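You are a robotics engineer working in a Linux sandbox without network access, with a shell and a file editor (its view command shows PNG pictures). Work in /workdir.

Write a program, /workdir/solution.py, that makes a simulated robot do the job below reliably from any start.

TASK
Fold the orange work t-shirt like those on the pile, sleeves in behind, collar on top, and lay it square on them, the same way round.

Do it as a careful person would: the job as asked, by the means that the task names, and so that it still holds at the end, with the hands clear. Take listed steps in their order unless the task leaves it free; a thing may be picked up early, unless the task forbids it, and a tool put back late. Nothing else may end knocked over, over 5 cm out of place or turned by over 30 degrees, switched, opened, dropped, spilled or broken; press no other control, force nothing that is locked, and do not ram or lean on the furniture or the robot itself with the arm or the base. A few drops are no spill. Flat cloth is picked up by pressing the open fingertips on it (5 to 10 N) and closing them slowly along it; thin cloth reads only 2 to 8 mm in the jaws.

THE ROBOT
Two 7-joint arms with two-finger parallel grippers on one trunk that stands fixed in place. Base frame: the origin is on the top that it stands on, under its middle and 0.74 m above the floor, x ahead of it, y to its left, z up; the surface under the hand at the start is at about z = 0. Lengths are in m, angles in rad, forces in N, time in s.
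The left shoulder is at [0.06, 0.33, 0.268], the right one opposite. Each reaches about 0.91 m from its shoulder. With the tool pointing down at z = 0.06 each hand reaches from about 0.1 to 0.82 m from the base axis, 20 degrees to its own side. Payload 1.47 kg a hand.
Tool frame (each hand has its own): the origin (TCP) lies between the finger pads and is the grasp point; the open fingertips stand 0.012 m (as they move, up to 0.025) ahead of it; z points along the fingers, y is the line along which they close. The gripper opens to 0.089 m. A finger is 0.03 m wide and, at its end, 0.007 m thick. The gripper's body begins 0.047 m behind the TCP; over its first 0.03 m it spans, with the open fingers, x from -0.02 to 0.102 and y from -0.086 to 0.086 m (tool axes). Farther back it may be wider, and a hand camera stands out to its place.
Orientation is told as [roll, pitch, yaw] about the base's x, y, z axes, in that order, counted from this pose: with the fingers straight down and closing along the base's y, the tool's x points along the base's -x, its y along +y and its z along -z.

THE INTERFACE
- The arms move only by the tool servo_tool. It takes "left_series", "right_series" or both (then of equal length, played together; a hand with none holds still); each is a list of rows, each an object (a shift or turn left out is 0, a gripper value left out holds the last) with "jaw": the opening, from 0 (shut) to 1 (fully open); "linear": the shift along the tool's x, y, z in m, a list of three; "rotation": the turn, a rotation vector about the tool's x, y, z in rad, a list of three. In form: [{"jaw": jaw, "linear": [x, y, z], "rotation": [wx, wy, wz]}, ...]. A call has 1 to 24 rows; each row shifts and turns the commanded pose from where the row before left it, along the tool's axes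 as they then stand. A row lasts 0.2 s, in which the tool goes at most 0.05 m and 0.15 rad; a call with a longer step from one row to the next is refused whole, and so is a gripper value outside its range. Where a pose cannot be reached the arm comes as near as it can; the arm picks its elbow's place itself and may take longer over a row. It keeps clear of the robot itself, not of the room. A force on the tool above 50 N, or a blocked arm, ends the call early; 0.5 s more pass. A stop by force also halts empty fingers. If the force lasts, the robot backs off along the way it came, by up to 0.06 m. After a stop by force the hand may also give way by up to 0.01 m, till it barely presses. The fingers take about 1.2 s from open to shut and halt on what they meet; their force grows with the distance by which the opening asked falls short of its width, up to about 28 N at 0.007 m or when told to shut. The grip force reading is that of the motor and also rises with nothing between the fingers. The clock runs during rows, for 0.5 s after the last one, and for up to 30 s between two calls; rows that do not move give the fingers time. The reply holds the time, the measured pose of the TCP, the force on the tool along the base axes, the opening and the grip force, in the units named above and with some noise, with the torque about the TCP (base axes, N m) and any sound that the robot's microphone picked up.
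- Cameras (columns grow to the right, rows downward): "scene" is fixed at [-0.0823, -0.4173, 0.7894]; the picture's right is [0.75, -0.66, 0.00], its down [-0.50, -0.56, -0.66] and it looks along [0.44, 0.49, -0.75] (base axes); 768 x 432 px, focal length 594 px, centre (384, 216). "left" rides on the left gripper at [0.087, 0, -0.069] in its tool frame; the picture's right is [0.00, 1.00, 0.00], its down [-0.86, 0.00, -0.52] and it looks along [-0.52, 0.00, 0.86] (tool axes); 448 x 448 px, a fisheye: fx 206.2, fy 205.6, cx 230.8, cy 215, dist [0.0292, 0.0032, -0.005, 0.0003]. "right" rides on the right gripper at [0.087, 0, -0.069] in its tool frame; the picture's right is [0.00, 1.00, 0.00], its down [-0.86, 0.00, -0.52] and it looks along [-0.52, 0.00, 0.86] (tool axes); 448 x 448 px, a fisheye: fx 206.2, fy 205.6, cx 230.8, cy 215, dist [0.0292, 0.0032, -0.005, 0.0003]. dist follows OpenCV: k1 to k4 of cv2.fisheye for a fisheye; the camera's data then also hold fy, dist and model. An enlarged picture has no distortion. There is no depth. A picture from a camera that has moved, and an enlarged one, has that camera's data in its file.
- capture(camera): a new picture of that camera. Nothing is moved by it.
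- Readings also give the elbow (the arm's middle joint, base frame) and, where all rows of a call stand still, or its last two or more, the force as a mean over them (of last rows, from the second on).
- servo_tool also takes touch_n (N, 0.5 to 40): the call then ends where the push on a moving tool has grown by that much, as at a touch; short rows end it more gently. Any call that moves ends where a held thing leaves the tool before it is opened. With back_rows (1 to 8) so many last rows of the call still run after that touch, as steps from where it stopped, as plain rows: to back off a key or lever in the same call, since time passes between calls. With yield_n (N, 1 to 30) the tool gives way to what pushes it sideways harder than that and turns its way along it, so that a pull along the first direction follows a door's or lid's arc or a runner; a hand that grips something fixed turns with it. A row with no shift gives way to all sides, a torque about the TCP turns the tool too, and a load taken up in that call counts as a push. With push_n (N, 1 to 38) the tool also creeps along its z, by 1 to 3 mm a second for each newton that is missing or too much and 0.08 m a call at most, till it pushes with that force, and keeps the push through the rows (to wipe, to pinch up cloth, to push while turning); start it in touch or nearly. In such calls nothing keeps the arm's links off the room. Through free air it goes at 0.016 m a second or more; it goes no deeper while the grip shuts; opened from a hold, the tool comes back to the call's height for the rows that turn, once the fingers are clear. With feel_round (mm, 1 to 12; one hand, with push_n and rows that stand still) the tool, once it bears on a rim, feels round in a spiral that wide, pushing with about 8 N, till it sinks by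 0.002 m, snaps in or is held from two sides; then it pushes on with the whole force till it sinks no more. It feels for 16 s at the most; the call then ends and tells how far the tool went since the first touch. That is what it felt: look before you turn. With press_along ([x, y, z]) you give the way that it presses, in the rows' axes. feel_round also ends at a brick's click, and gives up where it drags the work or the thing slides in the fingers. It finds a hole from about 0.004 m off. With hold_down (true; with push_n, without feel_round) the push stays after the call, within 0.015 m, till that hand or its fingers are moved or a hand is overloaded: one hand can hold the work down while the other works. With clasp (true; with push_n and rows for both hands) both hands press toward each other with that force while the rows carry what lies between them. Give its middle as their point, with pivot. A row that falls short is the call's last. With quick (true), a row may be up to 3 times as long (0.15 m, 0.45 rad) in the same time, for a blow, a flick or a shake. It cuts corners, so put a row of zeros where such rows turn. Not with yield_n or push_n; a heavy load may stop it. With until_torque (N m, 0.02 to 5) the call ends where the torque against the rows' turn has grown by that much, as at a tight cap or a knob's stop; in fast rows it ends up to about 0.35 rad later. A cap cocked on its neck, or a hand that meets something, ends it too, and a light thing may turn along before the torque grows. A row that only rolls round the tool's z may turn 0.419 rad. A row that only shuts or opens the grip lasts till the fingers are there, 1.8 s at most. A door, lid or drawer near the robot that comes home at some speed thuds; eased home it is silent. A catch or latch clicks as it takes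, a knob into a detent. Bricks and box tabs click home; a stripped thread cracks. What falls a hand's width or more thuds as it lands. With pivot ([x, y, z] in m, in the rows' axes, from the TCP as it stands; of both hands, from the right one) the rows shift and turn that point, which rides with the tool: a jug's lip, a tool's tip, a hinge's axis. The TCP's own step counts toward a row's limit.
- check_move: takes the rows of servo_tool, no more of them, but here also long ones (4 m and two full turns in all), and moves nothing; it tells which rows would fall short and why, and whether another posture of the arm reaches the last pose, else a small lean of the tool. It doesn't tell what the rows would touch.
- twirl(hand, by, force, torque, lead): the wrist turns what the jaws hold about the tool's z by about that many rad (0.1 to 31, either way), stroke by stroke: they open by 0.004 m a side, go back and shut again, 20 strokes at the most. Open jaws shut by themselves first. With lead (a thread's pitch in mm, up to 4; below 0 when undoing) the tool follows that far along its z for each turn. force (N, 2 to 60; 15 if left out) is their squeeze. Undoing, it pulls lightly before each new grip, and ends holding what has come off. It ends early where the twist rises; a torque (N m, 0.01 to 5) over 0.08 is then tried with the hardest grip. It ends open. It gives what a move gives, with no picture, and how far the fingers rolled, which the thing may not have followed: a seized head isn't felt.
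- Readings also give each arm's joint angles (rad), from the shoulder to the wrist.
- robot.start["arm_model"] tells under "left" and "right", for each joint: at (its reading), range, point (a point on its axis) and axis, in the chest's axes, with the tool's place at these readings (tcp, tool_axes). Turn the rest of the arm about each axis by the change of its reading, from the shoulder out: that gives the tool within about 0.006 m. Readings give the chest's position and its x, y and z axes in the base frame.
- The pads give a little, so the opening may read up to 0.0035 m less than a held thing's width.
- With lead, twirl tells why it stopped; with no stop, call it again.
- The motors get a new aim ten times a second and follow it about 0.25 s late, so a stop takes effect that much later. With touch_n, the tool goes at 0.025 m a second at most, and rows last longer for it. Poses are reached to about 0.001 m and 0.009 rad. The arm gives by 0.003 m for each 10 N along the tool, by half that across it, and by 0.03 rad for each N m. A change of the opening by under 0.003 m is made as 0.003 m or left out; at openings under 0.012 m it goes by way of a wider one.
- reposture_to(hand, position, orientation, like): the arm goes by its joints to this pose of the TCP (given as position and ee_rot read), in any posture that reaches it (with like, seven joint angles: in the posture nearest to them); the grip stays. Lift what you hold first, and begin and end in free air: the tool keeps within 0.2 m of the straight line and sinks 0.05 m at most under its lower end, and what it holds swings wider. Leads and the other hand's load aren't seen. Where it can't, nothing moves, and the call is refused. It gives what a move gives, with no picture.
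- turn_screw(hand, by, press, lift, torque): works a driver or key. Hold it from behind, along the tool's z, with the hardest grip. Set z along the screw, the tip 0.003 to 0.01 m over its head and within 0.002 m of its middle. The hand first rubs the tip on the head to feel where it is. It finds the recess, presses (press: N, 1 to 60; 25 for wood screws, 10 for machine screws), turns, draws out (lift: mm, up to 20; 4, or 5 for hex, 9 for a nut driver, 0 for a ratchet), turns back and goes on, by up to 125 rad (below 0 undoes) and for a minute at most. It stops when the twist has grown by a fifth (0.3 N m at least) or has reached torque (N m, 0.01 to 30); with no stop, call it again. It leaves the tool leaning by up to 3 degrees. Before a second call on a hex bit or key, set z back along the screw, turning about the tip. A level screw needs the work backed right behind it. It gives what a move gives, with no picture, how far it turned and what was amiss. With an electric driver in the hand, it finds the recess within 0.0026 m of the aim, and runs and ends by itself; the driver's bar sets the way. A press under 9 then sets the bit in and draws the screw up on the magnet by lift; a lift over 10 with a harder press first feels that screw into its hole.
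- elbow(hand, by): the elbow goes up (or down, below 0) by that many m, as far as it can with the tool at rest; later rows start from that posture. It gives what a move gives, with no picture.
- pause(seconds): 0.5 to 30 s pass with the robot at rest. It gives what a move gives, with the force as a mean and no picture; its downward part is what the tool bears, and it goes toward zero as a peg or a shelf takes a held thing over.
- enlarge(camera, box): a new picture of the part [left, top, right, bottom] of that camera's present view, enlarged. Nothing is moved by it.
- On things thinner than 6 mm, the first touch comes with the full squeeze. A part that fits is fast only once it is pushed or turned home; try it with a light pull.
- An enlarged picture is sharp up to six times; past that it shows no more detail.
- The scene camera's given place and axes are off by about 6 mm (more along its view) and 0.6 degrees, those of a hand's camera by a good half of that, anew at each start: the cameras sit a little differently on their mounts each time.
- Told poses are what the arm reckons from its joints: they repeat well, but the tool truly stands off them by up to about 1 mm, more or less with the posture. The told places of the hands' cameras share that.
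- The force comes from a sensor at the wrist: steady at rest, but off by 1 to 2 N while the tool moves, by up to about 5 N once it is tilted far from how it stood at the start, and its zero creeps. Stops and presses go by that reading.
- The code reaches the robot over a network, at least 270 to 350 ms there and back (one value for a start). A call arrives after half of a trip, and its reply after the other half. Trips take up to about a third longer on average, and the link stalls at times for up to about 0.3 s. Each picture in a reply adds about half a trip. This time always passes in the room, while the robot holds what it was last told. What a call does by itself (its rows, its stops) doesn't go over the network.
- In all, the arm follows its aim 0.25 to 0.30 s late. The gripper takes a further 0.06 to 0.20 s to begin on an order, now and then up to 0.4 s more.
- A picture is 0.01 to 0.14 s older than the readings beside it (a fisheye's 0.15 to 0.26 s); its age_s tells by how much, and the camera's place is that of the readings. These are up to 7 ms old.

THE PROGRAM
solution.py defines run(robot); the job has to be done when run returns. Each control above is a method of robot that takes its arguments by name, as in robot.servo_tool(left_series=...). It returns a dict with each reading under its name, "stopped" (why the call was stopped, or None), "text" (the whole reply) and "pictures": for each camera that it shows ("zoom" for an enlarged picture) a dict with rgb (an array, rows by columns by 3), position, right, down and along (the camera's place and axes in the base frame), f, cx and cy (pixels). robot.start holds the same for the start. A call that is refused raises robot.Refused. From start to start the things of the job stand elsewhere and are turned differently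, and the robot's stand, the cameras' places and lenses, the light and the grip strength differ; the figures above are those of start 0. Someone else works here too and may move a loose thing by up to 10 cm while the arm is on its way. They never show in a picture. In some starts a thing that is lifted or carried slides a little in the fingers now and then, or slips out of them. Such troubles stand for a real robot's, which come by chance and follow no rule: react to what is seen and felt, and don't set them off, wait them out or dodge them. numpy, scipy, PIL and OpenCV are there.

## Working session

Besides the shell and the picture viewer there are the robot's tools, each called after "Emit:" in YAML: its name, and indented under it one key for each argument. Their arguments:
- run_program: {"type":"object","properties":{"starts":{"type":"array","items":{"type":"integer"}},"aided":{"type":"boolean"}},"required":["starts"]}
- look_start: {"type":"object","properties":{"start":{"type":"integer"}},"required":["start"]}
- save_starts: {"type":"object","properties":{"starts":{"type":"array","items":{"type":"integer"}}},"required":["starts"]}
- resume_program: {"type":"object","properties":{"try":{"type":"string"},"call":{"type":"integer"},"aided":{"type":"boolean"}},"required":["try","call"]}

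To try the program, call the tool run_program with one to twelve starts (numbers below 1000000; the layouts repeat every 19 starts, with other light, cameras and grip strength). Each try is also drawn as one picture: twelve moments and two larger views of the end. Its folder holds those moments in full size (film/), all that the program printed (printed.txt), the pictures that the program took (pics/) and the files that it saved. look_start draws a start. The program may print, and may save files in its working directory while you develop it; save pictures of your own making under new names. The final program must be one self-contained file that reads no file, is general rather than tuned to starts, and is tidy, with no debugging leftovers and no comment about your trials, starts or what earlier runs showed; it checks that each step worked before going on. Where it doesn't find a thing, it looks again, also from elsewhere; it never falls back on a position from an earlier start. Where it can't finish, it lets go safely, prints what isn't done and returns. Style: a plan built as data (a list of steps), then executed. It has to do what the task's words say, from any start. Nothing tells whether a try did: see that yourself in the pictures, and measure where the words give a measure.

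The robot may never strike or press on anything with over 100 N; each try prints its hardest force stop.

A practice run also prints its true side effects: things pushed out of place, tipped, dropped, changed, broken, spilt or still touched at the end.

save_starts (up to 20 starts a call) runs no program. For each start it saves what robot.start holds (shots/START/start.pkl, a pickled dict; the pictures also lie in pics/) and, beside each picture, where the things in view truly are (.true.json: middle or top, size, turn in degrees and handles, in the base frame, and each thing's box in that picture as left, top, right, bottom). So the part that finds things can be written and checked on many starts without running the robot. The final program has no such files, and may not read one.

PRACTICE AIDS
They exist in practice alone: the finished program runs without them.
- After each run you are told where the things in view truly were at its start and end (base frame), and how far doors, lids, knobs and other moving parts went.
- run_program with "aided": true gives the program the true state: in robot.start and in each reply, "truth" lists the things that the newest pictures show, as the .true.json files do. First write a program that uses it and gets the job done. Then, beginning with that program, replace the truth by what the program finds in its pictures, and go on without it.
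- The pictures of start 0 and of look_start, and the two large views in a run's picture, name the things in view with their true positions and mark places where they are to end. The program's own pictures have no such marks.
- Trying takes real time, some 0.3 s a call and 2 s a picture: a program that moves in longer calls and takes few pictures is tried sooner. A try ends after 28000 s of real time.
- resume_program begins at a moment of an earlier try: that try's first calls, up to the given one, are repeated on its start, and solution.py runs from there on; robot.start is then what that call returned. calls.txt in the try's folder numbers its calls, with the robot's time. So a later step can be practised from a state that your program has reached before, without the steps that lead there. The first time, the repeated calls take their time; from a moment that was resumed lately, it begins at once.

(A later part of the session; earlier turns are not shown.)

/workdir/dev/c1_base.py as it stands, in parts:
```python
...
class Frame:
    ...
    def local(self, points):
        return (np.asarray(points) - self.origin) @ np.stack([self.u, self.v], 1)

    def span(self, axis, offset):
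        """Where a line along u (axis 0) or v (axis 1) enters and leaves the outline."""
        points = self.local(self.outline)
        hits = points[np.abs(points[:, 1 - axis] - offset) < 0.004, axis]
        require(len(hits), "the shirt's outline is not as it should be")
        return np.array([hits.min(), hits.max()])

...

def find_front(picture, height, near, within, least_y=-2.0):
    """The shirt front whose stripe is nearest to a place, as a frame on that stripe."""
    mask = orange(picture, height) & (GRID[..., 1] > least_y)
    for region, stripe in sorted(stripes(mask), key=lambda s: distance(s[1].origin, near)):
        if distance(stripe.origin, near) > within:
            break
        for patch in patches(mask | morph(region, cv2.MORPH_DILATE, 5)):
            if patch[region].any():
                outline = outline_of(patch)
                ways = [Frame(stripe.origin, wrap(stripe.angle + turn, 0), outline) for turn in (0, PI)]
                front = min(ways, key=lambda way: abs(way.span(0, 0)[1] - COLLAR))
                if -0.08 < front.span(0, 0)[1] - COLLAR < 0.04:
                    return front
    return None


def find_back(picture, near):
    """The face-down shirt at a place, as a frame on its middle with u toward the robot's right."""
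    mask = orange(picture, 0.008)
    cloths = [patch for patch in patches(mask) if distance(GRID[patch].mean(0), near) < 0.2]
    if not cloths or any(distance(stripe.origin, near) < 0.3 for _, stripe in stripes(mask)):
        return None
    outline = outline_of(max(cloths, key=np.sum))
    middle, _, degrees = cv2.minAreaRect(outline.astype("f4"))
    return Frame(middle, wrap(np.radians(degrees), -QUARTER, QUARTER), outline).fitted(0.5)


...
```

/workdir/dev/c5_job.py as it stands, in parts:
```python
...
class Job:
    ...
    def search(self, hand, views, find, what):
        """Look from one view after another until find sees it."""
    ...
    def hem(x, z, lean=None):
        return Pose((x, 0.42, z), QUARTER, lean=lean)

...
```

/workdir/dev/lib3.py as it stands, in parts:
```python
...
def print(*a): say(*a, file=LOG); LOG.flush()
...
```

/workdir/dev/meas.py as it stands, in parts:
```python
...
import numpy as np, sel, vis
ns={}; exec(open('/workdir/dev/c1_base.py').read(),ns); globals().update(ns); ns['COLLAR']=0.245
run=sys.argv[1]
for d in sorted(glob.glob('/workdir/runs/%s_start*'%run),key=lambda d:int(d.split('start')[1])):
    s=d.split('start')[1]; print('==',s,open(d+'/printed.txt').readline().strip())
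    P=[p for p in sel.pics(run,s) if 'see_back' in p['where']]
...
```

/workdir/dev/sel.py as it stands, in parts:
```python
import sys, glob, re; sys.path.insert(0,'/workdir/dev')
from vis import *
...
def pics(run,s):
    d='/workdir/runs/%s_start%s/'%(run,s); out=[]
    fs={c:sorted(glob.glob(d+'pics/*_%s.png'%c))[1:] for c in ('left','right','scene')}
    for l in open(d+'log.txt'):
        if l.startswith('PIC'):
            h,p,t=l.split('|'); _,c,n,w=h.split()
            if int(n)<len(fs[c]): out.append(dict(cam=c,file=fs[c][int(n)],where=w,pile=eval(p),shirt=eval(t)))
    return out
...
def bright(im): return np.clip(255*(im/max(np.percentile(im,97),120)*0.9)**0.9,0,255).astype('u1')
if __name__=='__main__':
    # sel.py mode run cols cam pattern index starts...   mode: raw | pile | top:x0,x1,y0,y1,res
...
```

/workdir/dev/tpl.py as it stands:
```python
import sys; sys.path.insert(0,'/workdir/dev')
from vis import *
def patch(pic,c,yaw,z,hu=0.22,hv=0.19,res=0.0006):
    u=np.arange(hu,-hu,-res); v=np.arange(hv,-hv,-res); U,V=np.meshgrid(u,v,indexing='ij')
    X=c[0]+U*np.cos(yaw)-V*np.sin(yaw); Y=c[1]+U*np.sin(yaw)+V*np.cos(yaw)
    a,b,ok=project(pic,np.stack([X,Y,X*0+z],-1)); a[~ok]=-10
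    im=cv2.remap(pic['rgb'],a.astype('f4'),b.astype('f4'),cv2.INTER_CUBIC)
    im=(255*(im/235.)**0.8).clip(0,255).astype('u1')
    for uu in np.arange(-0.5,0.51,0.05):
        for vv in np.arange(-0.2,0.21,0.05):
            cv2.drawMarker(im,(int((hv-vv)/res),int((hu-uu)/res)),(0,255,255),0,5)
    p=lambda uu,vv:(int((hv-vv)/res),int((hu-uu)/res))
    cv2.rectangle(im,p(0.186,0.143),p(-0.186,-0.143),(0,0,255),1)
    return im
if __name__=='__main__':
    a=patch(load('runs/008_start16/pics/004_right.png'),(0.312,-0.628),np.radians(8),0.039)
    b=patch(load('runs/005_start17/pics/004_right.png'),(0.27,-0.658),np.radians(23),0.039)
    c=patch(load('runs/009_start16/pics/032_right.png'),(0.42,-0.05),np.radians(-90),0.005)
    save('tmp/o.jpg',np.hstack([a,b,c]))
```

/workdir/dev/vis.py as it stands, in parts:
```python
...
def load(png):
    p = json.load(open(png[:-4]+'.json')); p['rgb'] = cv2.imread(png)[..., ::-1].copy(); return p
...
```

```bash
cd /workdir; for s in 0 6 12 15 16 9 10 8; do echo "## $s"; grep "REPOST" runs/026_start$s/log.txt | cut -c1-200; done; grep -v "^PIC\|^SEEN\|^PINCH" runs/026_start12/log.txt | sed 's/F .* w/w/' | cut -c1-150
```

```text
## 0
REPOSTURE right [-0.113, -0.81, 0.3, 2.22, 0.0, 1.592, -2.954] -> [0.113, -0.539, 0.054, 2.251, 0.03, 1.428, -2.986] [0.3753, -0.2704, 0.3271] None
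REPOSTURE right [-0.633, -0.798, 0.3, 2.571, 0.0, 1.332, 0.808] -> [-0.553, -0.728, 0.178, 2.581, 0.12, 1.279, 0.686] [0.3191, -0.4194, 0.2504] None
REPOSTURE right [0.027, -0.157, 0.3, 1.588, 0.0, 1.703, 0.327] -> [0.038, -0.157, 0.258, 1.592, 0.037, 1.702, 0.297] [0.4509, -0.1957, 0.44] None
## 6
REPOSTURE right [-0.633, -0.799, 0.3, 2.569, 0.0, 1.33, 0.808] -> [-0.56, -0.717, 0.176, 2.58, 0.122, 1.274, 0.675] [0.3203, -0.4218, 0.2491] None
REPOSTURE right [0.013, -0.182, 0.3, 1.6, 0.0, 1.703, 0.313] -> [0.01, -0.169, 0.264, 1.602, 0.04, 1.698, 0.281] [0.451, -0.2036, 0.4409] None
## 12
REPOSTURE right [-0.633, -0.824, 0.3, 2.564, 0.0, 1.351, 0.808] -> [-0.557, -0.723, 0.18, 2.581, 0.122, 1.274, 0.684] [0.3205, -0.4202, 0.2497] None
REPOSTURE right [0.022, -0.166, 0.3, 1.6, 0.0, 1.703, 0.322] -> [0.016, -0.171, 0.265, 1.6, 0.047, 1.703, 0.284] [0.4484, -0.1996, 0.4418] None
REPOSTURE right [-0.069, -0.445, 0.3, 2.201, 0.0, 1.382, 0.231] -> [-0.042, -0.456, 0.215, 2.204, 0.098, 1.381, 0.131] [0.4006, -0.2503, 0.3196] None
## 15
REPOSTURE right [-0.633, -0.792, 0.3, 2.566, 0.0, 1.333, 0.808] -> [-0.555, -0.721, 0.182, 2.578, 0.122, 1.281, 0.688] [0.3204, -0.4189, 0.2507] None
REPOSTURE right [0.024, -0.168, 0.3, 1.592, 0.0, 1.705, 0.324] -> [0.035, -0.159, 0.255, 1.592, 0.038, 1.705, 0.295] [0.4502, -0.197, 0.4405] None
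## 16
REPOSTURE right [-0.633, -0.803, 0.3, 2.569, 0.0, 1.332, 0.808] -> [-0.559, -0.719, 0.182, 2.581, 0.12, 1.269, 0.679] [0.321, -0.4213, 0.2489] None
REPOSTURE right [0.028, -0.161, 0.3, 1.585, 0.0, 1.709, 0.328] -> [0.026, -0.157, 0.258, 1.585, 0.044, 1.707, 0.293] [0.4512, -0.1978, 0.4421] None
## 9
REPOSTURE right [-0.656, -0.391, 0.3, 2.189, 0.0, 1.237, 2.788] -> [-0.656, -0.26, 0.276, 2.199, 0.072, 1.196, 2.726] [0.4362, -0.4691, 0.263] None
REPOSTURE right [-0.633, -0.805, 0.3, 2.569, 0.0, 1.335, 0.808] -> [-0.559, -0.723, 0.183, 2.581, 0.12, 1.274, 0.688] [0.3205, -0.4201, 0.2494] None
REPOSTURE right [0.022, -0.159, 0.3, 1.588, 0.0, 1.707, 0.322] -> [0.028, -0.162, 0.253, 1.588, 0.04, 1.709, 0.288] [0.4508, -0.2007, 0.443] None
REPOSTURE right [-0.069, -0.447, 0.3, 2.199, 0.0, 1.382, 0.231] -> [-0.04, -0.454, 0.216, 2.199, 0.096, 1.386, 0.138] [0.4003, -0.249, 0.3203] None
## 10
REPOSTURE right [-0.633, -0.791, 0.3, 2.567, 0.0, 1.328, 0.808] -> [-0.559, -0.716, 0.182, 2.576, 0.12, 1.279, 0.684] [0.3202, -0.4201, 0.2492] None
REPOSTURE right [0.011, -0.182, 0.3, 1.614, 0.0, 1.695, 0.311] -> [0.009, -0.183, 0.251, 1.614, 0.049, 1.695, 0.262] [0.4489, -0.2072, 0.4413] None
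## 8
REPOSTURE right [-0.633, -0.794, 0.3, 2.569, 0.0, 1.326, 0.808] -> [-0.555, -0.717, 0.176, 2.58, 0.124, 1.276, 0.681] [0.3205, -0.4197, 0.249] None
REPOSTURE right [0.022, -0.157, 0.3, 1.587, 0.0, 1.707, 0.322] -> [0.052, -0.155, 0.239, 1.585, 0.033, 1.707, 0.297] [0.4512, -0.1978, 0.4422] None
REPOSTURE right [-0.069, -0.447, 0.3, 2.199, 0.0, 1.386, 0.231] -> [-0.042, -0.452, 0.216, 2.197, 0.098, 1.389, 0.141] [0.4003, -0.2495, 0.3209] None
== spread_out:552/_run_code:88 t=5.2 real 5 
    l [0.4001, 0.0001, 0.4201] w 0.0889 0.0 q [0.76, 0.04, 0.01, 1.44, 0.0, 1.66, 0.63]
    r [0.3807, -0.5205, 0.3604] w 0.0889 0.1 q [-0.2, -0.36, -0.27, 2.01, -0.09, 1.49, -0.45]
== spread_out:557/_run_code:88 t=8.1 real 11 
    l [0.3001, 0.1699, 0.359] w 0.0889 0.0 q [0.79, -0.64, -0.14, 2.22, -0.08, 1.56, 0.14]
== pinch:455/spread_out:558 t=11.5 real 13 
    r [0.4161, -0.1402, 0.0898] w 0.0403 0.1 q [0.24, 0.02, 0.25, 2.47, 0.0, 0.66, -0.27]
== press_and_shut:476/pinch:461 t=14.1 real 26 
    r [0.417, -0.1399, 0.0261] w 0.0407 0.6 q [0.25, 0.2, 0.22, 2.49, -0.09, 0.46, -0.21]
== press_and_shut:483/pinch:461 t=18.1 real 86 
    r [0.4163, -0.1396, 0.0531] w 0.0036 27.6 q [0.24, 0.12, 0.24, 2.48, -0.05, 0.55, -0.24]
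== spread_out:559/_run_code:88 t=21.6 real 158 
    r [0.5508, -0.1608, 0.3399] w 0.0036 27.7 q [0.21, 0.15, 0.13, 1.54, -0.02, 1.46, 1.18]
== pinch:455/spread_out:564 t=25.8 real 222 
    l [0.1708, -0.1658, 0.0894] w 0.04 0.0 q [0.98, 0.34, 0.39, 2.06, -0.18, 0.78, 1.54]
== press_and_shut:476/pinch:461 t=28.3 real 262 
    l [0.1684, -0.1668, 0.0265] w 0.0403 0.7 q [1.02, 0.47, 0.34, 2.09, -0.26, 0.62, 1.61]
== press_and_shut:483/pinch:461 t=32.8 real 446 
    l [0.1682, -0.1661, 0.0525] w 0.004 28.1 q [1.0, 0.41, 0.36, 2.08, -0.23, 0.68, 1.59]
== spread_out:572/_run_code:88 t=37.8 real 775 
    l [0.3613, 0.4198, 0.5704] w 0.004 28.0 q [0.75, -0.34, -0.66, 1.22, -0.25, 2.15, -1.6]
    r [0.3612, -0.1668, 0.6538] w 0.0036 27.5 q [0.17, -0.34, 0.17, 1.2, 0.13, 1.83, 1.98]
== spread_out:574/_run_code:88 t=41.6 real 881 
    l [0.5035, 0.4189, 0.298] w 0.004 28.4 q [0.65, -0.46, -0.76, 2.25, -0.33, 0.94, -1.53]
    r [0.4765, -0.1667, 0.3576] w 0.0036 28.3 q [0.18, -0.33, 0.23, 2.08, -0.09, 1.11, 2.01]
== spread_out:574/_run_code:88 t=45.2 real 998 
    l [0.2632, 0.4198, 0.0325] w 0.0036 28.1 q [0.27, -0.5, -0.92, 3.03, -0.72, 0.62, -1.51]
    r [0.1682, -0.1664, 0.0327] w 0.0036 27.9 q [0.6, -0.44, 0.52, 3.06, 0.38, 0.65, 2.31]
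== let_go:364/spread_out:576 t=49.7 real 1173 
    l [0.4517, 0.2489, 0.3008] w 0.0396 0.1 q [0.49, -0.28, -0.25, 2.11, -0.07, 1.31, -0.58]
    r [0.2409, -0.2606, 0.2192] w 0.0403 0.0 q [0.35, -0.88, 0.02, 2.73, 0.01, 1.45, 1.92]
== lies_open:580/_run_code:88 t=51.8 real 1307 
    l [0.4309, 0.0397, 0.4405] w 0.0889 0.1 q [0.6, 0.05, 0.07, 1.37, -0.0, 1.72, 0.67]
== pinch:455/turn_over:599 t=56.4 real 1383 
    l [0.5161, 0.4198, 0.0901] w 0.05 0.0 q [0.33, 0.22, -0.53, 2.24, 0.17, 0.72, -1.86]
    r [0.5086, -0.187, 0.0888] w 0.0403 0.1 q [0.28, 0.21, 0.03, 2.22, -0.01, 0.71, 1.87]
== press_and_shut:476/pinch:461 t=59.6 real 1404 
    l [0.5172, 0.4211, 0.0256] w 0.0504 1.9 q [0.3, 0.39, -0.48, 2.25, 0.33, 0.56, -1.98]
    r [0.5091, -0.1915, 0.0261] w 0.0407 1.1 q [0.28, 0.35, 0.02, 2.25, -0.02, 0.55, 1.86]
== press_and_shut:483/pinch:461 t=64.3 real 1480 
    l [0.5156, 0.4207, 0.0518] w 0.0036 27.5 q [0.32, 0.31, -0.51, 2.26, 0.26, 0.62, -1.94]
    r [0.5081, -0.1914, 0.0524] w 0.0036 27.7 q [0.28, 0.28, 0.02, 2.25, -0.01, 0.61, 1.86]
== turn_over:605/_run_code:88 t=68.4 real 1541 
    l [0.38, 0.4077, 0.5698] w 0.0036 28.4 q [0.35, -0.24, -0.42, 1.23, -0.12, 2.08, -1.71]
    r [0.3422, -0.2114, 0.5687] w 0.0036 27.9 q [0.34, -0.24, 0.04, 1.24, 0.01, 2.13, 1.98]
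== turn_over:606/_run_code:88 t=72.0 real 1594 
    l [0.5288, 0.4077, 0.3532] w 0.0036 28.1 q [0.29, -0.36, -0.41, 2.16, -0.12, 0.9, -1.67]
    r [0.4904, -0.2116, 0.3522] w 0.0036 28.0 q [0.32, -0.38, -0.0, 2.18, -0.14, 1.0, 1.98]
== turn_over:606/_run_code:88 t=75.6 real 1652 
    l [0.2331, 0.4076, 0.0319] w 0.0036 28.2 q [0.04, -0.46, -0.61, 3.06, -0.43, 0.69, -1.74]
    r [0.1949, -0.2106, 0.0315] w 0.0036 27.9 q [0.56, -0.43, 0.22, 3.08, 0.15, 0.69, 2.23]
== let_go:364/turn_over:607 t=80.2 real 1691 
    l [0.4219, 0.2492, 0.301] w 0.0403 0.0 q [0.18, -0.37, 0.03, 2.2, 0.02, 1.31, -0.64]
    r [0.3203, -0.4203, 0.2503] w 0.0403 0.0 q [0.32, -0.82, -0.5, 2.56, -0.37, 1.35, 1.19]
== lies_face_down:611/_run_code:88 t=82.4 real 1694 
    l [0.4312, 0.0803, 0.441] w 0.0886 0.2 q [0.22, -0.04, 0.36, 1.47, 0.01, 1.71, 0.58]
REPOSTURE right [-0.633, -0.824, 0.3, 2.564, 0.0, 1.351, 0.808] -> [-0.557, -0.723, 0.18, 2.581, 0.122, 1.274, 0.684] [0.3205, -0.4202, 0.2497] None
== pinch:455/fold_far_side:623 t=89.2 real 1703 
    l [0.577, 0.3808, 0.0899] w 0.0396 0.1 q [0.01, 0.35, -0.12, 2.02, 0.06, 0.78, -1.77]
    r [0.5752, -0.1341, 0.0911] w 0.0403 0.0 q [-0.33, 0.58, 0.79, 1.86, -0.51, 0.92, 2.33]
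== press_and_shut:476/pinch:461 t=92.5 real 1722 
    l [0.5777, 0.3805, 0.0264] w 0.04 1.1 q [-0.0, 0.48, -0.1, 2.04, 0.08, 0.63, -1.78]
    r [0.5756, -0.1339, 0.0279] w 0.0407 1.2 q [-0.27, 0.7, 0.7, 1.87, -0.61, 0.8, 2.4]
== press_and_shut:483/pinch:461 t=100.7 real 1900 
    l [0.5774, 0.3801, 0.0526] w 0.0032 8.5 q [-0.0, 0.42, -0.1, 2.04, 0.06, 0.69, -1.77]
    r [0.5747, -0.1344, 0.0543] w 0.004 28.1 q [-0.29, 0.64, 0.74, 1.88, -0.56, 0.84, 2.37]
== fold_far_side:632/_run_code:88 t=104.9 real 1977 
    l [0.3856, 0.3938, 0.0384] w 0.0032 8.0 q [-0.05, -0.04, -0.15, 2.74, -0.01, 0.44, -1.82]
    r [0.3455, -0.1216, 0.0396] w 0.004 27.5 q [-0.5, 0.04, 1.11, 2.67, -0.07, 0.45, 2.32]
== let_go:364/fold_far_side:633 t=109.1 real 2019 
    l [0.4216, 0.2496, 0.3] w 0.0403 0.0 q [-0.03, -0.38, 0.21, 2.2, 0.08, 1.31, -0.69]
    r [0.3196, -0.4202, 0.2505] w 0.04 0.1 q [-0.35, -0.71, 0.01, 2.58, 0.02, 1.27, 0.49]
== lies_face_down:611/lies_as_strip:637 t=111.3 real 2022 
    l [0.4315, 0.0794, 0.44] w 0.0889 0.1 q [0.0, -0.04, 0.57, 1.46, 0.02, 1.71, 0.58]
== pinch:455/fold_in_half:646 t=116.0 real 2029 
    l [0.4225, -0.2264, 0.0904] w 0.05 0.1 q [0.66, 0.89, 0.53, 1.22, -0.45, 1.14, 1.14]
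    r [0.2101, -0.2065, 0.0914] w 0.05 0.0 q [0.25, -0.82, 0.46, 3.05, 0.48, 1.01, 0.34]
== press_and_shut:476/pinch:461 t=119.2 real 2049 
    l [0.4231, -0.2321, 0.0265] w 0.05 1.2 q [0.69, 1.0, 0.49, 1.22, -0.48, 1.04, 1.16]
    r [0.2101, -0.2167, 0.0272] w 0.0504 0.8 q [0.24, -0.48, 0.5, 3.12, 0.57, 0.63, 0.25]
== press_and_shut:483/pinch:461 t=124.2 real 2151 
    l [0.4228, -0.2315, 0.0522] w 0.0025 28.4 q [0.68, 0.95, 0.5, 1.22, -0.45, 1.08, 1.15]
    r [0.2097, -0.2173, 0.0543] w 0.0061 19.9 q [0.24, -0.67, 0.47, 3.11, 0.52, 0.82, 0.29]
== fold_in_half:658/_run_code:88 t=127.4 real 2200 
    l [0.4204, -0.3273, 0.0557] w 0.0025 27.8 q [0.84, 1.1, 0.45, 0.97, -0.5, 0.92, 1.2]
    r [0.1981, -0.3131, 0.0561] w 0.0061 20.4 q [-0.1, -0.59, 0.29, 3.07, 0.19, 1.0, 0.04]
== fold_in_half:659/_run_code:88 t=133.4 real 2289 
    l [0.4654, 0.3263, 0.0432] w 0.0025 27.5 q [-0.36, 0.23, 0.36, 2.34, -0.12, 0.74, 0.03]
    r [0.2464, 0.3442, 0.0452] w 0.0061 20.6 q [0.93, 1.13, 0.73, 1.04, -0.71, 1.16, 1.66]
== let_go:364/fold_in_half:661 t=140.4 real 2365 
    l [0.5014, 0.2991, 0.2608] w 0.0403 0.1 q [-0.34, -0.12, 0.39, 2.06, 0.05, 1.19, 0.03]
    r [0.42, -0.2515, 0.3018] w 0.04 0.1 q [-0.17, -0.4, 0.32, 2.2, 0.14, 1.32, 0.09]
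== lies_folded:666/_run_code:88 t=142.6 real 2368 
    l [0.4309, 0.1697, 0.4403] w 0.0889 0.1 q [-0.21, -0.22, 0.52, 1.62, 0.11, 1.7, 0.31]
== see_stripe:444/see_pile:447 t=146.4 real 2373 
    r [0.3379, -0.6209, 0.4409] w 0.0886 0.0 q [-0.41, -0.2, -0.34, 1.62, -0.07, 1.71, -0.74]
== see_stripe:444/see_pile:447 t=148.4 real 2377 
    r [0.3629, -0.6676, 0.4412] w 0.0886 0.1 q [-0.44, -0.0, -0.4, 1.43, -0.0, 1.72, -0.84]
== shove:524/fetch_pile:684 t=152.7 real 2382 
    r [0.3107, -0.6617, 0.303] w 0.0886 0.0 q [-0.57, -0.22, -0.32, 2.05, -0.07, 1.31, 0.92]
== shove:524/fetch_pile:684 t=156.3 real 2387 
    r [0.0612, -0.6567, 0.0858] w 0.0886 0.2 q [-1.01, -0.28, -0.66, 2.75, -0.02, 0.61, 1.64]
== shove:525/fetch_pile:684 t=159.8 real 2391 
    r [0.0621, -0.6564, 0.0233] w 0.0886 0.1 q [-0.84, 0.01, -0.75, 2.76, 0.44, 0.39, 1.29]
== shove:526/fetch_pile:684 t=163.1 real 2396 
    r [0.155, -0.6955, 0.0175] w 0.0886 0.0 q [-0.73, 0.19, -0.59, 2.57, 0.63, 0.45, 1.25]
== shove:528/fetch_pile:684 t=166.2 real 2400 
    r [0.2988, -0.6961, 0.2715] w 0.0886 0.0 q [-0.47, -0.15, -0.5, 2.06, -0.08, 1.22, 1.17]
== see_stripe:444/see_pile:447 t=170.2 real 2405 
    r [0.4488, -0.6735, 0.441] w 0.0886 0.1 q [-0.38, 0.21, -0.43, 1.19, 0.1, 1.71, -0.78]
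== shove:524/fetch_pile:686 t=174.6 real 2411 
    r [0.3879, -0.8372, 0.0865] w 0.0886 0.1 q [-0.65, 0.79, -0.55, 1.39, 0.48, 1.24, 0.23]
== shove:525/fetch_pile:686 t=178.1 real 2415 
    r [0.3878, -0.8377, 0.0231] w 0.0886 0.1 q [-0.66, 0.88, -0.5, 1.42, 0.52, 1.12, 0.2]
== shove:526/fetch_pile:686 t=182.2 real 2422 
    r [0.3716, -0.5886, 0.0179] w 0.0889 0.3 q [-0.16, 0.31, -0.56, 2.38, 0.49, 0.65, 0.52]
== shove:526/fetch_pile:686 t=186.2 real 2430 
    r [0.3963, -0.3827, 0.0176] w 0.0886 0.0 q [0.18, 0.09, -0.36, 2.67, 0.44, 0.46, 0.97]
== shove:528/fetch_pile:686 t=188.7 real 2432 
    r [0.3956, -0.3586, 0.2716] w 0.0886 0.0 q [0.24, -0.5, -0.27, 2.37, -0.13, 1.26, 1.07]
== see_stripe:444/see_pile:447 t=191.3 real 2435 
    r [0.4485, -0.1999, 0.4414] w 0.0886 0.0 q [0.52, -0.17, -0.17, 1.6, -0.03, 1.7, 0.35]
REPOSTURE right [0.022, -0.166, 0.3, 1.6, 0.0, 1.703, 0.322] -> [0.016, -0.171, 0.265, 1.6, 0.047, 1.703, 0.284] [0.4484, -0.1996, 0.4418] None
== pinch:455/lay_on_pile:700 t=198.0 real 2443 
    l [0.2342, 0.0673, 0.0911] w 0.0457 0.1 q [-0.08, -0.57, 1.13, 2.72, 0.72, 0.83, 0.31]
    r [0.4152, 0.0459, 0.0892] w 0.0443 0.1 q [0.36, 0.38, 0.48, 2.02, -0.25, 0.79, 1.13]
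== press_and_shut:476/pinch:461 t=201.3 real 2470 
    l [0.2337, 0.0579, 0.029] w 0.0479 6.0 q [-0.46, -0.32, 1.59, 2.73, 0.66, 0.52, 0.39]
    r [0.4145, 0.0439, 0.0285] w 0.0461 3.4 q [0.4, 0.49, 0.42, 2.07, -0.33, 0.63, 1.18]
== press_and_shut:483/pinch:461 t=205.9 real 2564 
    l [0.2328, 0.0585, 0.0576] w 0.0068 20.9 q [-0.19, -0.41, 1.3, 2.73, 0.7, 0.64, 0.35]
    r [0.4139, 0.0394, 0.0523] w 0.0076 25.7 q [0.38, 0.44, 0.45, 2.07, -0.28, 0.7, 1.14]
== lay_on_pile:706/_run_code:88 t=210.7 real 2631 
    l [0.2309, 0.1284, 0.4411] w 0.0068 20.5 q [-0.02, -0.76, 0.45, 1.95, 0.32, 1.88, 0.27]
    r [0.416, 0.1095, 0.4394] w 0.0072 25.7 q [0.49, 0.27, 0.52, 1.18, -0.15, 1.56, 1.11]
== lay_on_pile:709/_run_code:88 t=215.1 real 2677 
    l [0.4853, -0.1032, 0.4412] w 0.0065 20.5 q [0.24, 0.38, 0.79, 1.13, -0.31, 1.45, -0.58]
    r [0.5019, -0.2918, 0.4393] w 0.0068 24.3 q [0.01, -0.04, 0.07, 1.48, 0.0, 1.71, 1.61]
== lay_on_pile:710/_run_code:88 t=217.2 real 2702 
    l [0.5803, -0.0989, 0.3702] w 0.0065 19.8 q [0.2, 0.34, 0.67, 1.49, -0.57, 0.9, -0.49]
    r [0.5962, -0.2865, 0.3689] w 0.0068 23.5 q [0.01, -0.04, 0.08, 1.78, -0.03, 1.1, 1.63]
== lay_on_pile:712/_run_code:88 t=222.1 real 2766 
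    l [0.2369, -0.1156, 0.0741] w 0.0065 19.7 q [0.38, 0.39, 0.83, 2.18, -0.43, 0.74, -0.02]
    r [0.2549, -0.3027, 0.0753] w 0.0068 23.0 q [0.03, -0.62, 0.14, 3.04, 0.1, 0.87, 1.59]
== let_go:364/lay_on_pile:714 t=227.8 real 2823 
    l [0.4211, 0.2005, 0.4405] w 0.0889 0.1 q [-0.29, -0.3, 0.49, 1.69, 0.14, 1.71, 0.21]
    r [0.3608, -0.3212, 0.2701] w 0.0396 0.0 q [0.16, -0.61, -0.1, 2.46, -0.06, 1.29, 0.93]
== lies_on_pile:719/_run_code:88 t=230.0 real 2824 
    r [0.4509, -0.2016, 0.4396] w 0.0889 0.1 q [0.38, -0.16, -0.06, 1.61, -0.01, 1.7, 0.32]
== side_views:829/_run_code:88 t=234.1 real 2830 
    l [0.3214, 0.0649, 0.0906] w 0.0889 0.1 q [0.19, -0.17, 0.42, 2.76, 1.48, 0.62, -0.68]
    r [0.3459, -0.4755, 0.0899] w 0.0889 0.1 q [0.26, 0.27, -1.07, 2.35, 0.69, 1.34, -1.26]
== side_views:832/_run_code:88 t=238.4 real 2836 
    l [0.4207, 0.1999, 0.441] w 0.0889 0.1 q [-0.24, -0.29, 0.46, 1.68, 0.13, 1.71, 0.22]
    r [0.4007, -0.2506, 0.3196] w 0.0889 0.0 q [0.41, -0.44, -0.15, 2.2, -0.06, 1.38, 0.29]
REPOSTURE right [-0.069, -0.445, 0.3, 2.201, 0.0, 1.382, 0.231] -> [-0.042, -0.456, 0.215, 2.204, 0.098, 1.381, 0.131] [0.4006, -0.2503, 0.3196] None
== shove:524/return_pile:733 t=244.0 real 2841 
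    r [0.3896, -0.0247, 0.0839] w 0.0889 0.0 q [0.35, 0.26, 0.46, 2.18, -0.3, 0.88, -0.61]
== shove:525/return_pile:733 t=247.4 real 2850 
    r [0.3897, -0.026, 0.0212] w 0.0889 0.0 q [0.39, 0.4, 0.4, 2.2, -0.42, 0.74, -0.52]
== shove:526/return_pile:733 t=251.4 real 2894 
    r [0.4041, -0.2877, 0.0175] w 0.0889 0.1 q [-0.01, 0.12, 0.18, 2.62, -0.35, 0.51, -0.8]
== shove:526/return_pile:733 t=255.7 real 2939 
    r [0.3218, -0.4874, 0.018] w 0.0889 0.0 q [-0.37, -0.04, -0.18, 2.85, -0.56, 0.3, -1.44]
== shove:528/return_pile:733 t=258.0 real 2943 
    r [0.3194, -0.5111, 0.2717] w 0.0889 0.1 q [-0.38, -0.57, -0.19, 2.42, -0.11, 1.28, -1.45]
== see_stripe:444/see_pile:447 t=260.5 real 2946 
    r [0.3709, -0.6671, 0.4415] w 0.0889 0.2 q [-0.55, 0.0, -0.28, 1.42, -0.0, 1.72, -0.82]
```

```bash
cd /workdir; cat > dev/meas2.py <<'E'
import sys,os; sys.path.insert(0,'/workdir/dev')
from sel import *
G={}; exec(open('/workdir/dev/c1_base.py').read()+open('/workdir/dev/c5_job.py').read(),G)
Frame=G['Frame']; np.set_printoptions(precision=0,suppress=True,linewidth=220)
def starts_of(run):
    def key(d):
        t=open(d+'/printed.txt').read().split() if os.path.exists(d+'/printed.txt') else []
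        return (int(t[1]) if t[:1]==['variant'] else 0, int(d.split('start')[-1]))
    return [d.split('start')[-1] for d in sorted(glob.glob('/workdir/runs/%s_start*'%run),key=key)]
def last(P,pat,i=0):
    Q=[p for p in P if re.search(pat,p['where']) and 'peek' not in p['where']]; return Q[i] if Q else None
mm=lambda a:np.round(np.asarray(a)*1000).astype(int).tolist()
if __name__=='__main__':
  run=sys.argv[1]
  for s in sys.argv[2:] or starts_of(run):
    P=pics(run,s); print('==',s,open('/workdir/runs/%s_start%s/printed.txt'%(run,s)).readline().strip())
    try:
        p=last(P,'lies_as_strip'); f=G['find_back'](load(p['file']),(0.38,0.09))
        print('  strip  w hem..shoulder',mm([np.ptp(f.span(1,u)) for u in (-0.3,-0.15,0,0.1,0.2,0.27)]),'len',mm(np.ptp(f.span(0,0))),'neck',mm(G['neck_of'](f)))
        p=last(P,'lies_folded'); f=G['find_front'](load(p['file']),0.014,(0.36,0.11),0.16); c=f.span(0,0)[0]; L=f.local(f.outline)
        sp=np.array([f.span(1,c+u) for u in (0.03,0.1,0.17,0.24,0.29)])
        print('  half   w',mm(sp[:,1]-sp[:,0]),'mid',mm(sp.mean(1)),'u',mm([c,L[:,0].max()]),'neck',mm(G['neck_of'](f)),'top',p['shirt'][0][2])
        p=last(P,'lies_on_pile'); c,a=max(p['pile'],key=lambda t:t[0][2]); f0=G['find_front'](load(p['file']),0.05,c[:2],0.16); f=Frame(c[:2],np.radians(a),f0.outline); L=f.local(f.outline)
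        sp=np.array([f.span(1,u) for u in (-0.14,-0.07,0,0.07,0.13)])
        print('  stack  w',mm(sp[:,1]-sp[:,0]),'mid',mm(sp.mean(1)),'u',mm([L[:,0].min(),L[:,0].max()]),'v',mm([L[:,1].min(),L[:,1].max()]),'stripe',mm(f.local(f0.origin)),'%.1f'%np.degrees(f0.angle-f.angle),'neck',mm(f.local(np.array(p['shirt'][0][1][:2]))),mm(p['shirt'][0][1][2]),'top',p['shirt'][0][2])
        print('         corners',[mm(list(f.local(np.array(q[:2])))+[q[2]]) for q in p['shirt'][0][0]])
    except Exception as e: print('  ',type(e).__name__,e)
E
python3 dev/meas2.py 026
```

```text
== 0 variant 0 {}
  strip  w hem..shoulder [259, 260, 257, 251, 255, 259] len 657 neck 1
  half   w [278, 291, 299, 260, 248] mid [-13, -23, -33, -20, -16] u [-134, 247] neck -22 top 0.04
  stack  w [270, 274, 280, 288, 296] mid [9, 6, 5, 7, 4] u [-188, 204] v [-144, 154] stripe [-48, 21] -1.0 neck [193, 9] 24 top 0.076
         corners [[102, 5, 57], [44, -81, 57], [104, -51, 41], [120, -13, 41]]
== 1 variant 1 {'apart': 0.22, 'draw': 0.03}
  strip  w hem..shoulder [270, 265, 264, 285, 313, 259] len 654 neck -14
   TypeError 'NoneType' object is not subscriptable
== 6 variant 2 {'end_z': 0.05, 'draw': 0.03, 'width': 0.268, 'near': 0.205, 'far_z': 0.457}
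  strip  w hem..shoulder [262, 266, 268, 266, 277, 266] len 654 neck 0
  half   w [281, 275, 268, 264, 240] mid [-1, -9, -12, -13, -5] u [-110, 225] neck -4 top 0.049
  stack  w [272, 274, 284, 294, 296] mid [-3, -5, -7, -7, -7] u [-198, 182] v [-156, 142] stripe [-84, 1] 0.1 neck [164, -1] 41 top 0.074
         corners [[112, 4, 54], [105, -61, 49], [73, -124, 48], [39, -7, 47]]
== 12 variant 3 {'end_z': 0.033, 'draw': 0.03, 'apex': 0.18}
  strip  w hem..shoulder [265, 265, 267, 263, 267, 263] len 661 neck -1
  half   w [275, 268, 270, 278, 255] mid [-15, -13, -8, -2, -11] u [-113, 248] neck -22 top 0.037
  stack  w [274, 289, 303, 314, 323] mid [-3, -4, -2, 0, -2] u [-180, 193] v [-166, 161] stripe [-78, 6] 1.7 neck [174, 3] 41 top 0.074
         corners [[131, 44, 49], [138, -63, 49], [94, -123, 50], [105, 27, 55]]
== 14 variant 4 {'apart': 0.22, 'end_z': 0.05, 'inn': 0.026, 'gapn': 0.055}
  strip  w hem..shoulder [271, 267, 260, 257, 255, 255] len 661 neck 4
  half   w [272, 280, 288, 284, 250] mid [-6, -11, -16, -17, -6] u [-113, 230] neck 16 top 0.059
   TypeError 'NoneType' object is not subscriptable
== 15 variant 5 {'end_z': 0.06, 'land': (0.19, 0.35), 'width': 0.268, 'near': 0.205, 'far_z': 0.457}
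  strip  w hem..shoulder [289, 283, 275, 271, 271, 271] len 656 neck 4
  half   w [290, 290, 288, 290, 286] mid [-13, -17, -19, -19, -18] u [-102, 250] neck -18 top 0.048
  stack  w [284, 290, 292, 290, 286] mid [6, 7, 7, 6, 7] u [-199, 174] v [-145, 154] stripe [-95, 15] -0.5 neck [156, 6] 41 top 0.085
         corners [[106, 23, 55], [107, -55, 49], [51, -127, 57], [70, -5, 45]]
== 16 variant 6 {'apart': 0.2, 'end_z': 0.04, 'draw': 0.04, 'end': -0.14, 'stretch': 0.007}
  strip  w hem..shoulder [267, 259, 260, 257, 261, 261] len 649 neck 0
  half   w [271, 271, 313, 271, 253] mid [-4, -6, -27, -1, -3] u [-118, 241] neck 7 top 0.053
  stack  w [265, 271, 284, 298, 304] mid [9, 11, 12, 15, 14] u [-175, 207] v [-141, 167] stripe [-62, 15] 0.3 neck [190, 8] 34 top 0.075
         corners [[123, 48, 43], [122, -41, 52], [94, -94, 48], [97, -1, 63]]
== 7 variant 7 {'spine_in': 0.014, 'spine_gap': 0.036, 'draw': 0.02}
  strip  w hem..shoulder [275, 263, 258, 255, 258, 258] len 652 neck 2
  half   w [269, 269, 273, 276, 260] mid [-4, -6, -2, 0, -5] u [-113, 251] neck 0 top 0.041
   TypeError 'NoneType' object is not subscriptable
== 9 variant 8 {'spine_in': 0.024, 'spine_gap': 0.056, 'draw': 0.03, 'end': -0.145, 'end_z': 0.045}
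  strip  w hem..shoulder [275, 270, 264, 268, 280, 259] len 665 neck 0
  half   w [282, 299, 303, 278, 271] mid [-10, -24, -23, -12, -11] u [-105, 246] neck -7 top 0.047
  stack  w [267, 273, 285, 286, 283] mid [1, -6, -10, -11, -12] u [-192, 188] v [-154, 137] stripe [-80, 6] -4.0 neck [171, -20] 41 top 0.074
         corners [[122, -3, 58], [110, -79, 49], [36, -154, 19], [96, -18, 46]]
== 18 variant 9 {'width': 0.246, 'near': 0.217, 'far_z': 0.447, 'apart': 0.2, 'draw': 0.03}
  strip  w hem..shoulder [253, 251, 247, 246, 242, 245] len 663 neck 7
  half   w [260, 254, 255, 253, 254] mid [-4, -7, -5, -4, -2] u [-110, 250] neck 1 top 0.042
   TypeError 'NoneType' object is not subscriptable
== 10 variant 10 {'end_z': 0.05, 'draw': 0.03, 'land': (0.195, 0.29), 'apex': 0.28}
  strip  w hem..shoulder [234, 253, 255, 257, 257, 253] len 656 neck 2
  half   w [270, 255, 258, 252, 246] mid [-16, -14, -5, -4, -4] u [-107, 255] neck -7 top 0.039
  stack  w [262, 270, 290, 297, 301] mid [-9, -8, -9, -5, -2] u [-176, 196] v [-156, 149] stripe [-72, 4] -1.5 neck [181, -19] 41 top 0.078
         corners [[127, 4, 47], [124, -53, 50], [37, -96, 55], [69, 18, 51]]
== 8 variant 11 {'draw': 0.03, 'vn': 0.02, 'width': 0.268, 'near': 0.205, 'far_z': 0.457}
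  strip  w hem..shoulder [256, 269, 268, 264, 263, 259] len 653 neck -3
  half   w [277, 268, 283, 275, 250] mid [-18, -23, -21, -15, -8] u [-111, 253] neck -1 top 0.039
  stack  w [271, 275, 280, 283, 277] mid [15, 16, 17, 18, 19] u [-191, 177] v [-124, 160] stripe [-85, 36] -0.5 neck [174, 3] 41 top 0.076
         corners [[118, 32, 49], [85, -25, 48], [72, -105, 58], [85, -11, 52]]
```

```bash
cd /workdir; python3 dev/sel.py top:0.16,0.56,-0.06,0.44,0.0011 026 4 left lies_folded 0 0 6 12 14 15 16 7 9 18 10 8 && cp tmp/o.jpg tmp/a.jpg;  python3 dev/sel.py top:0.16,0.56,-0.32,0.48,0.0014 026 3 left lies_as_strip 0 0 1 6 12 14 15 16 7 9 18 10 8 && cp tmp/o.jpg tmp/b.jpg
```

```text
(no output)
```

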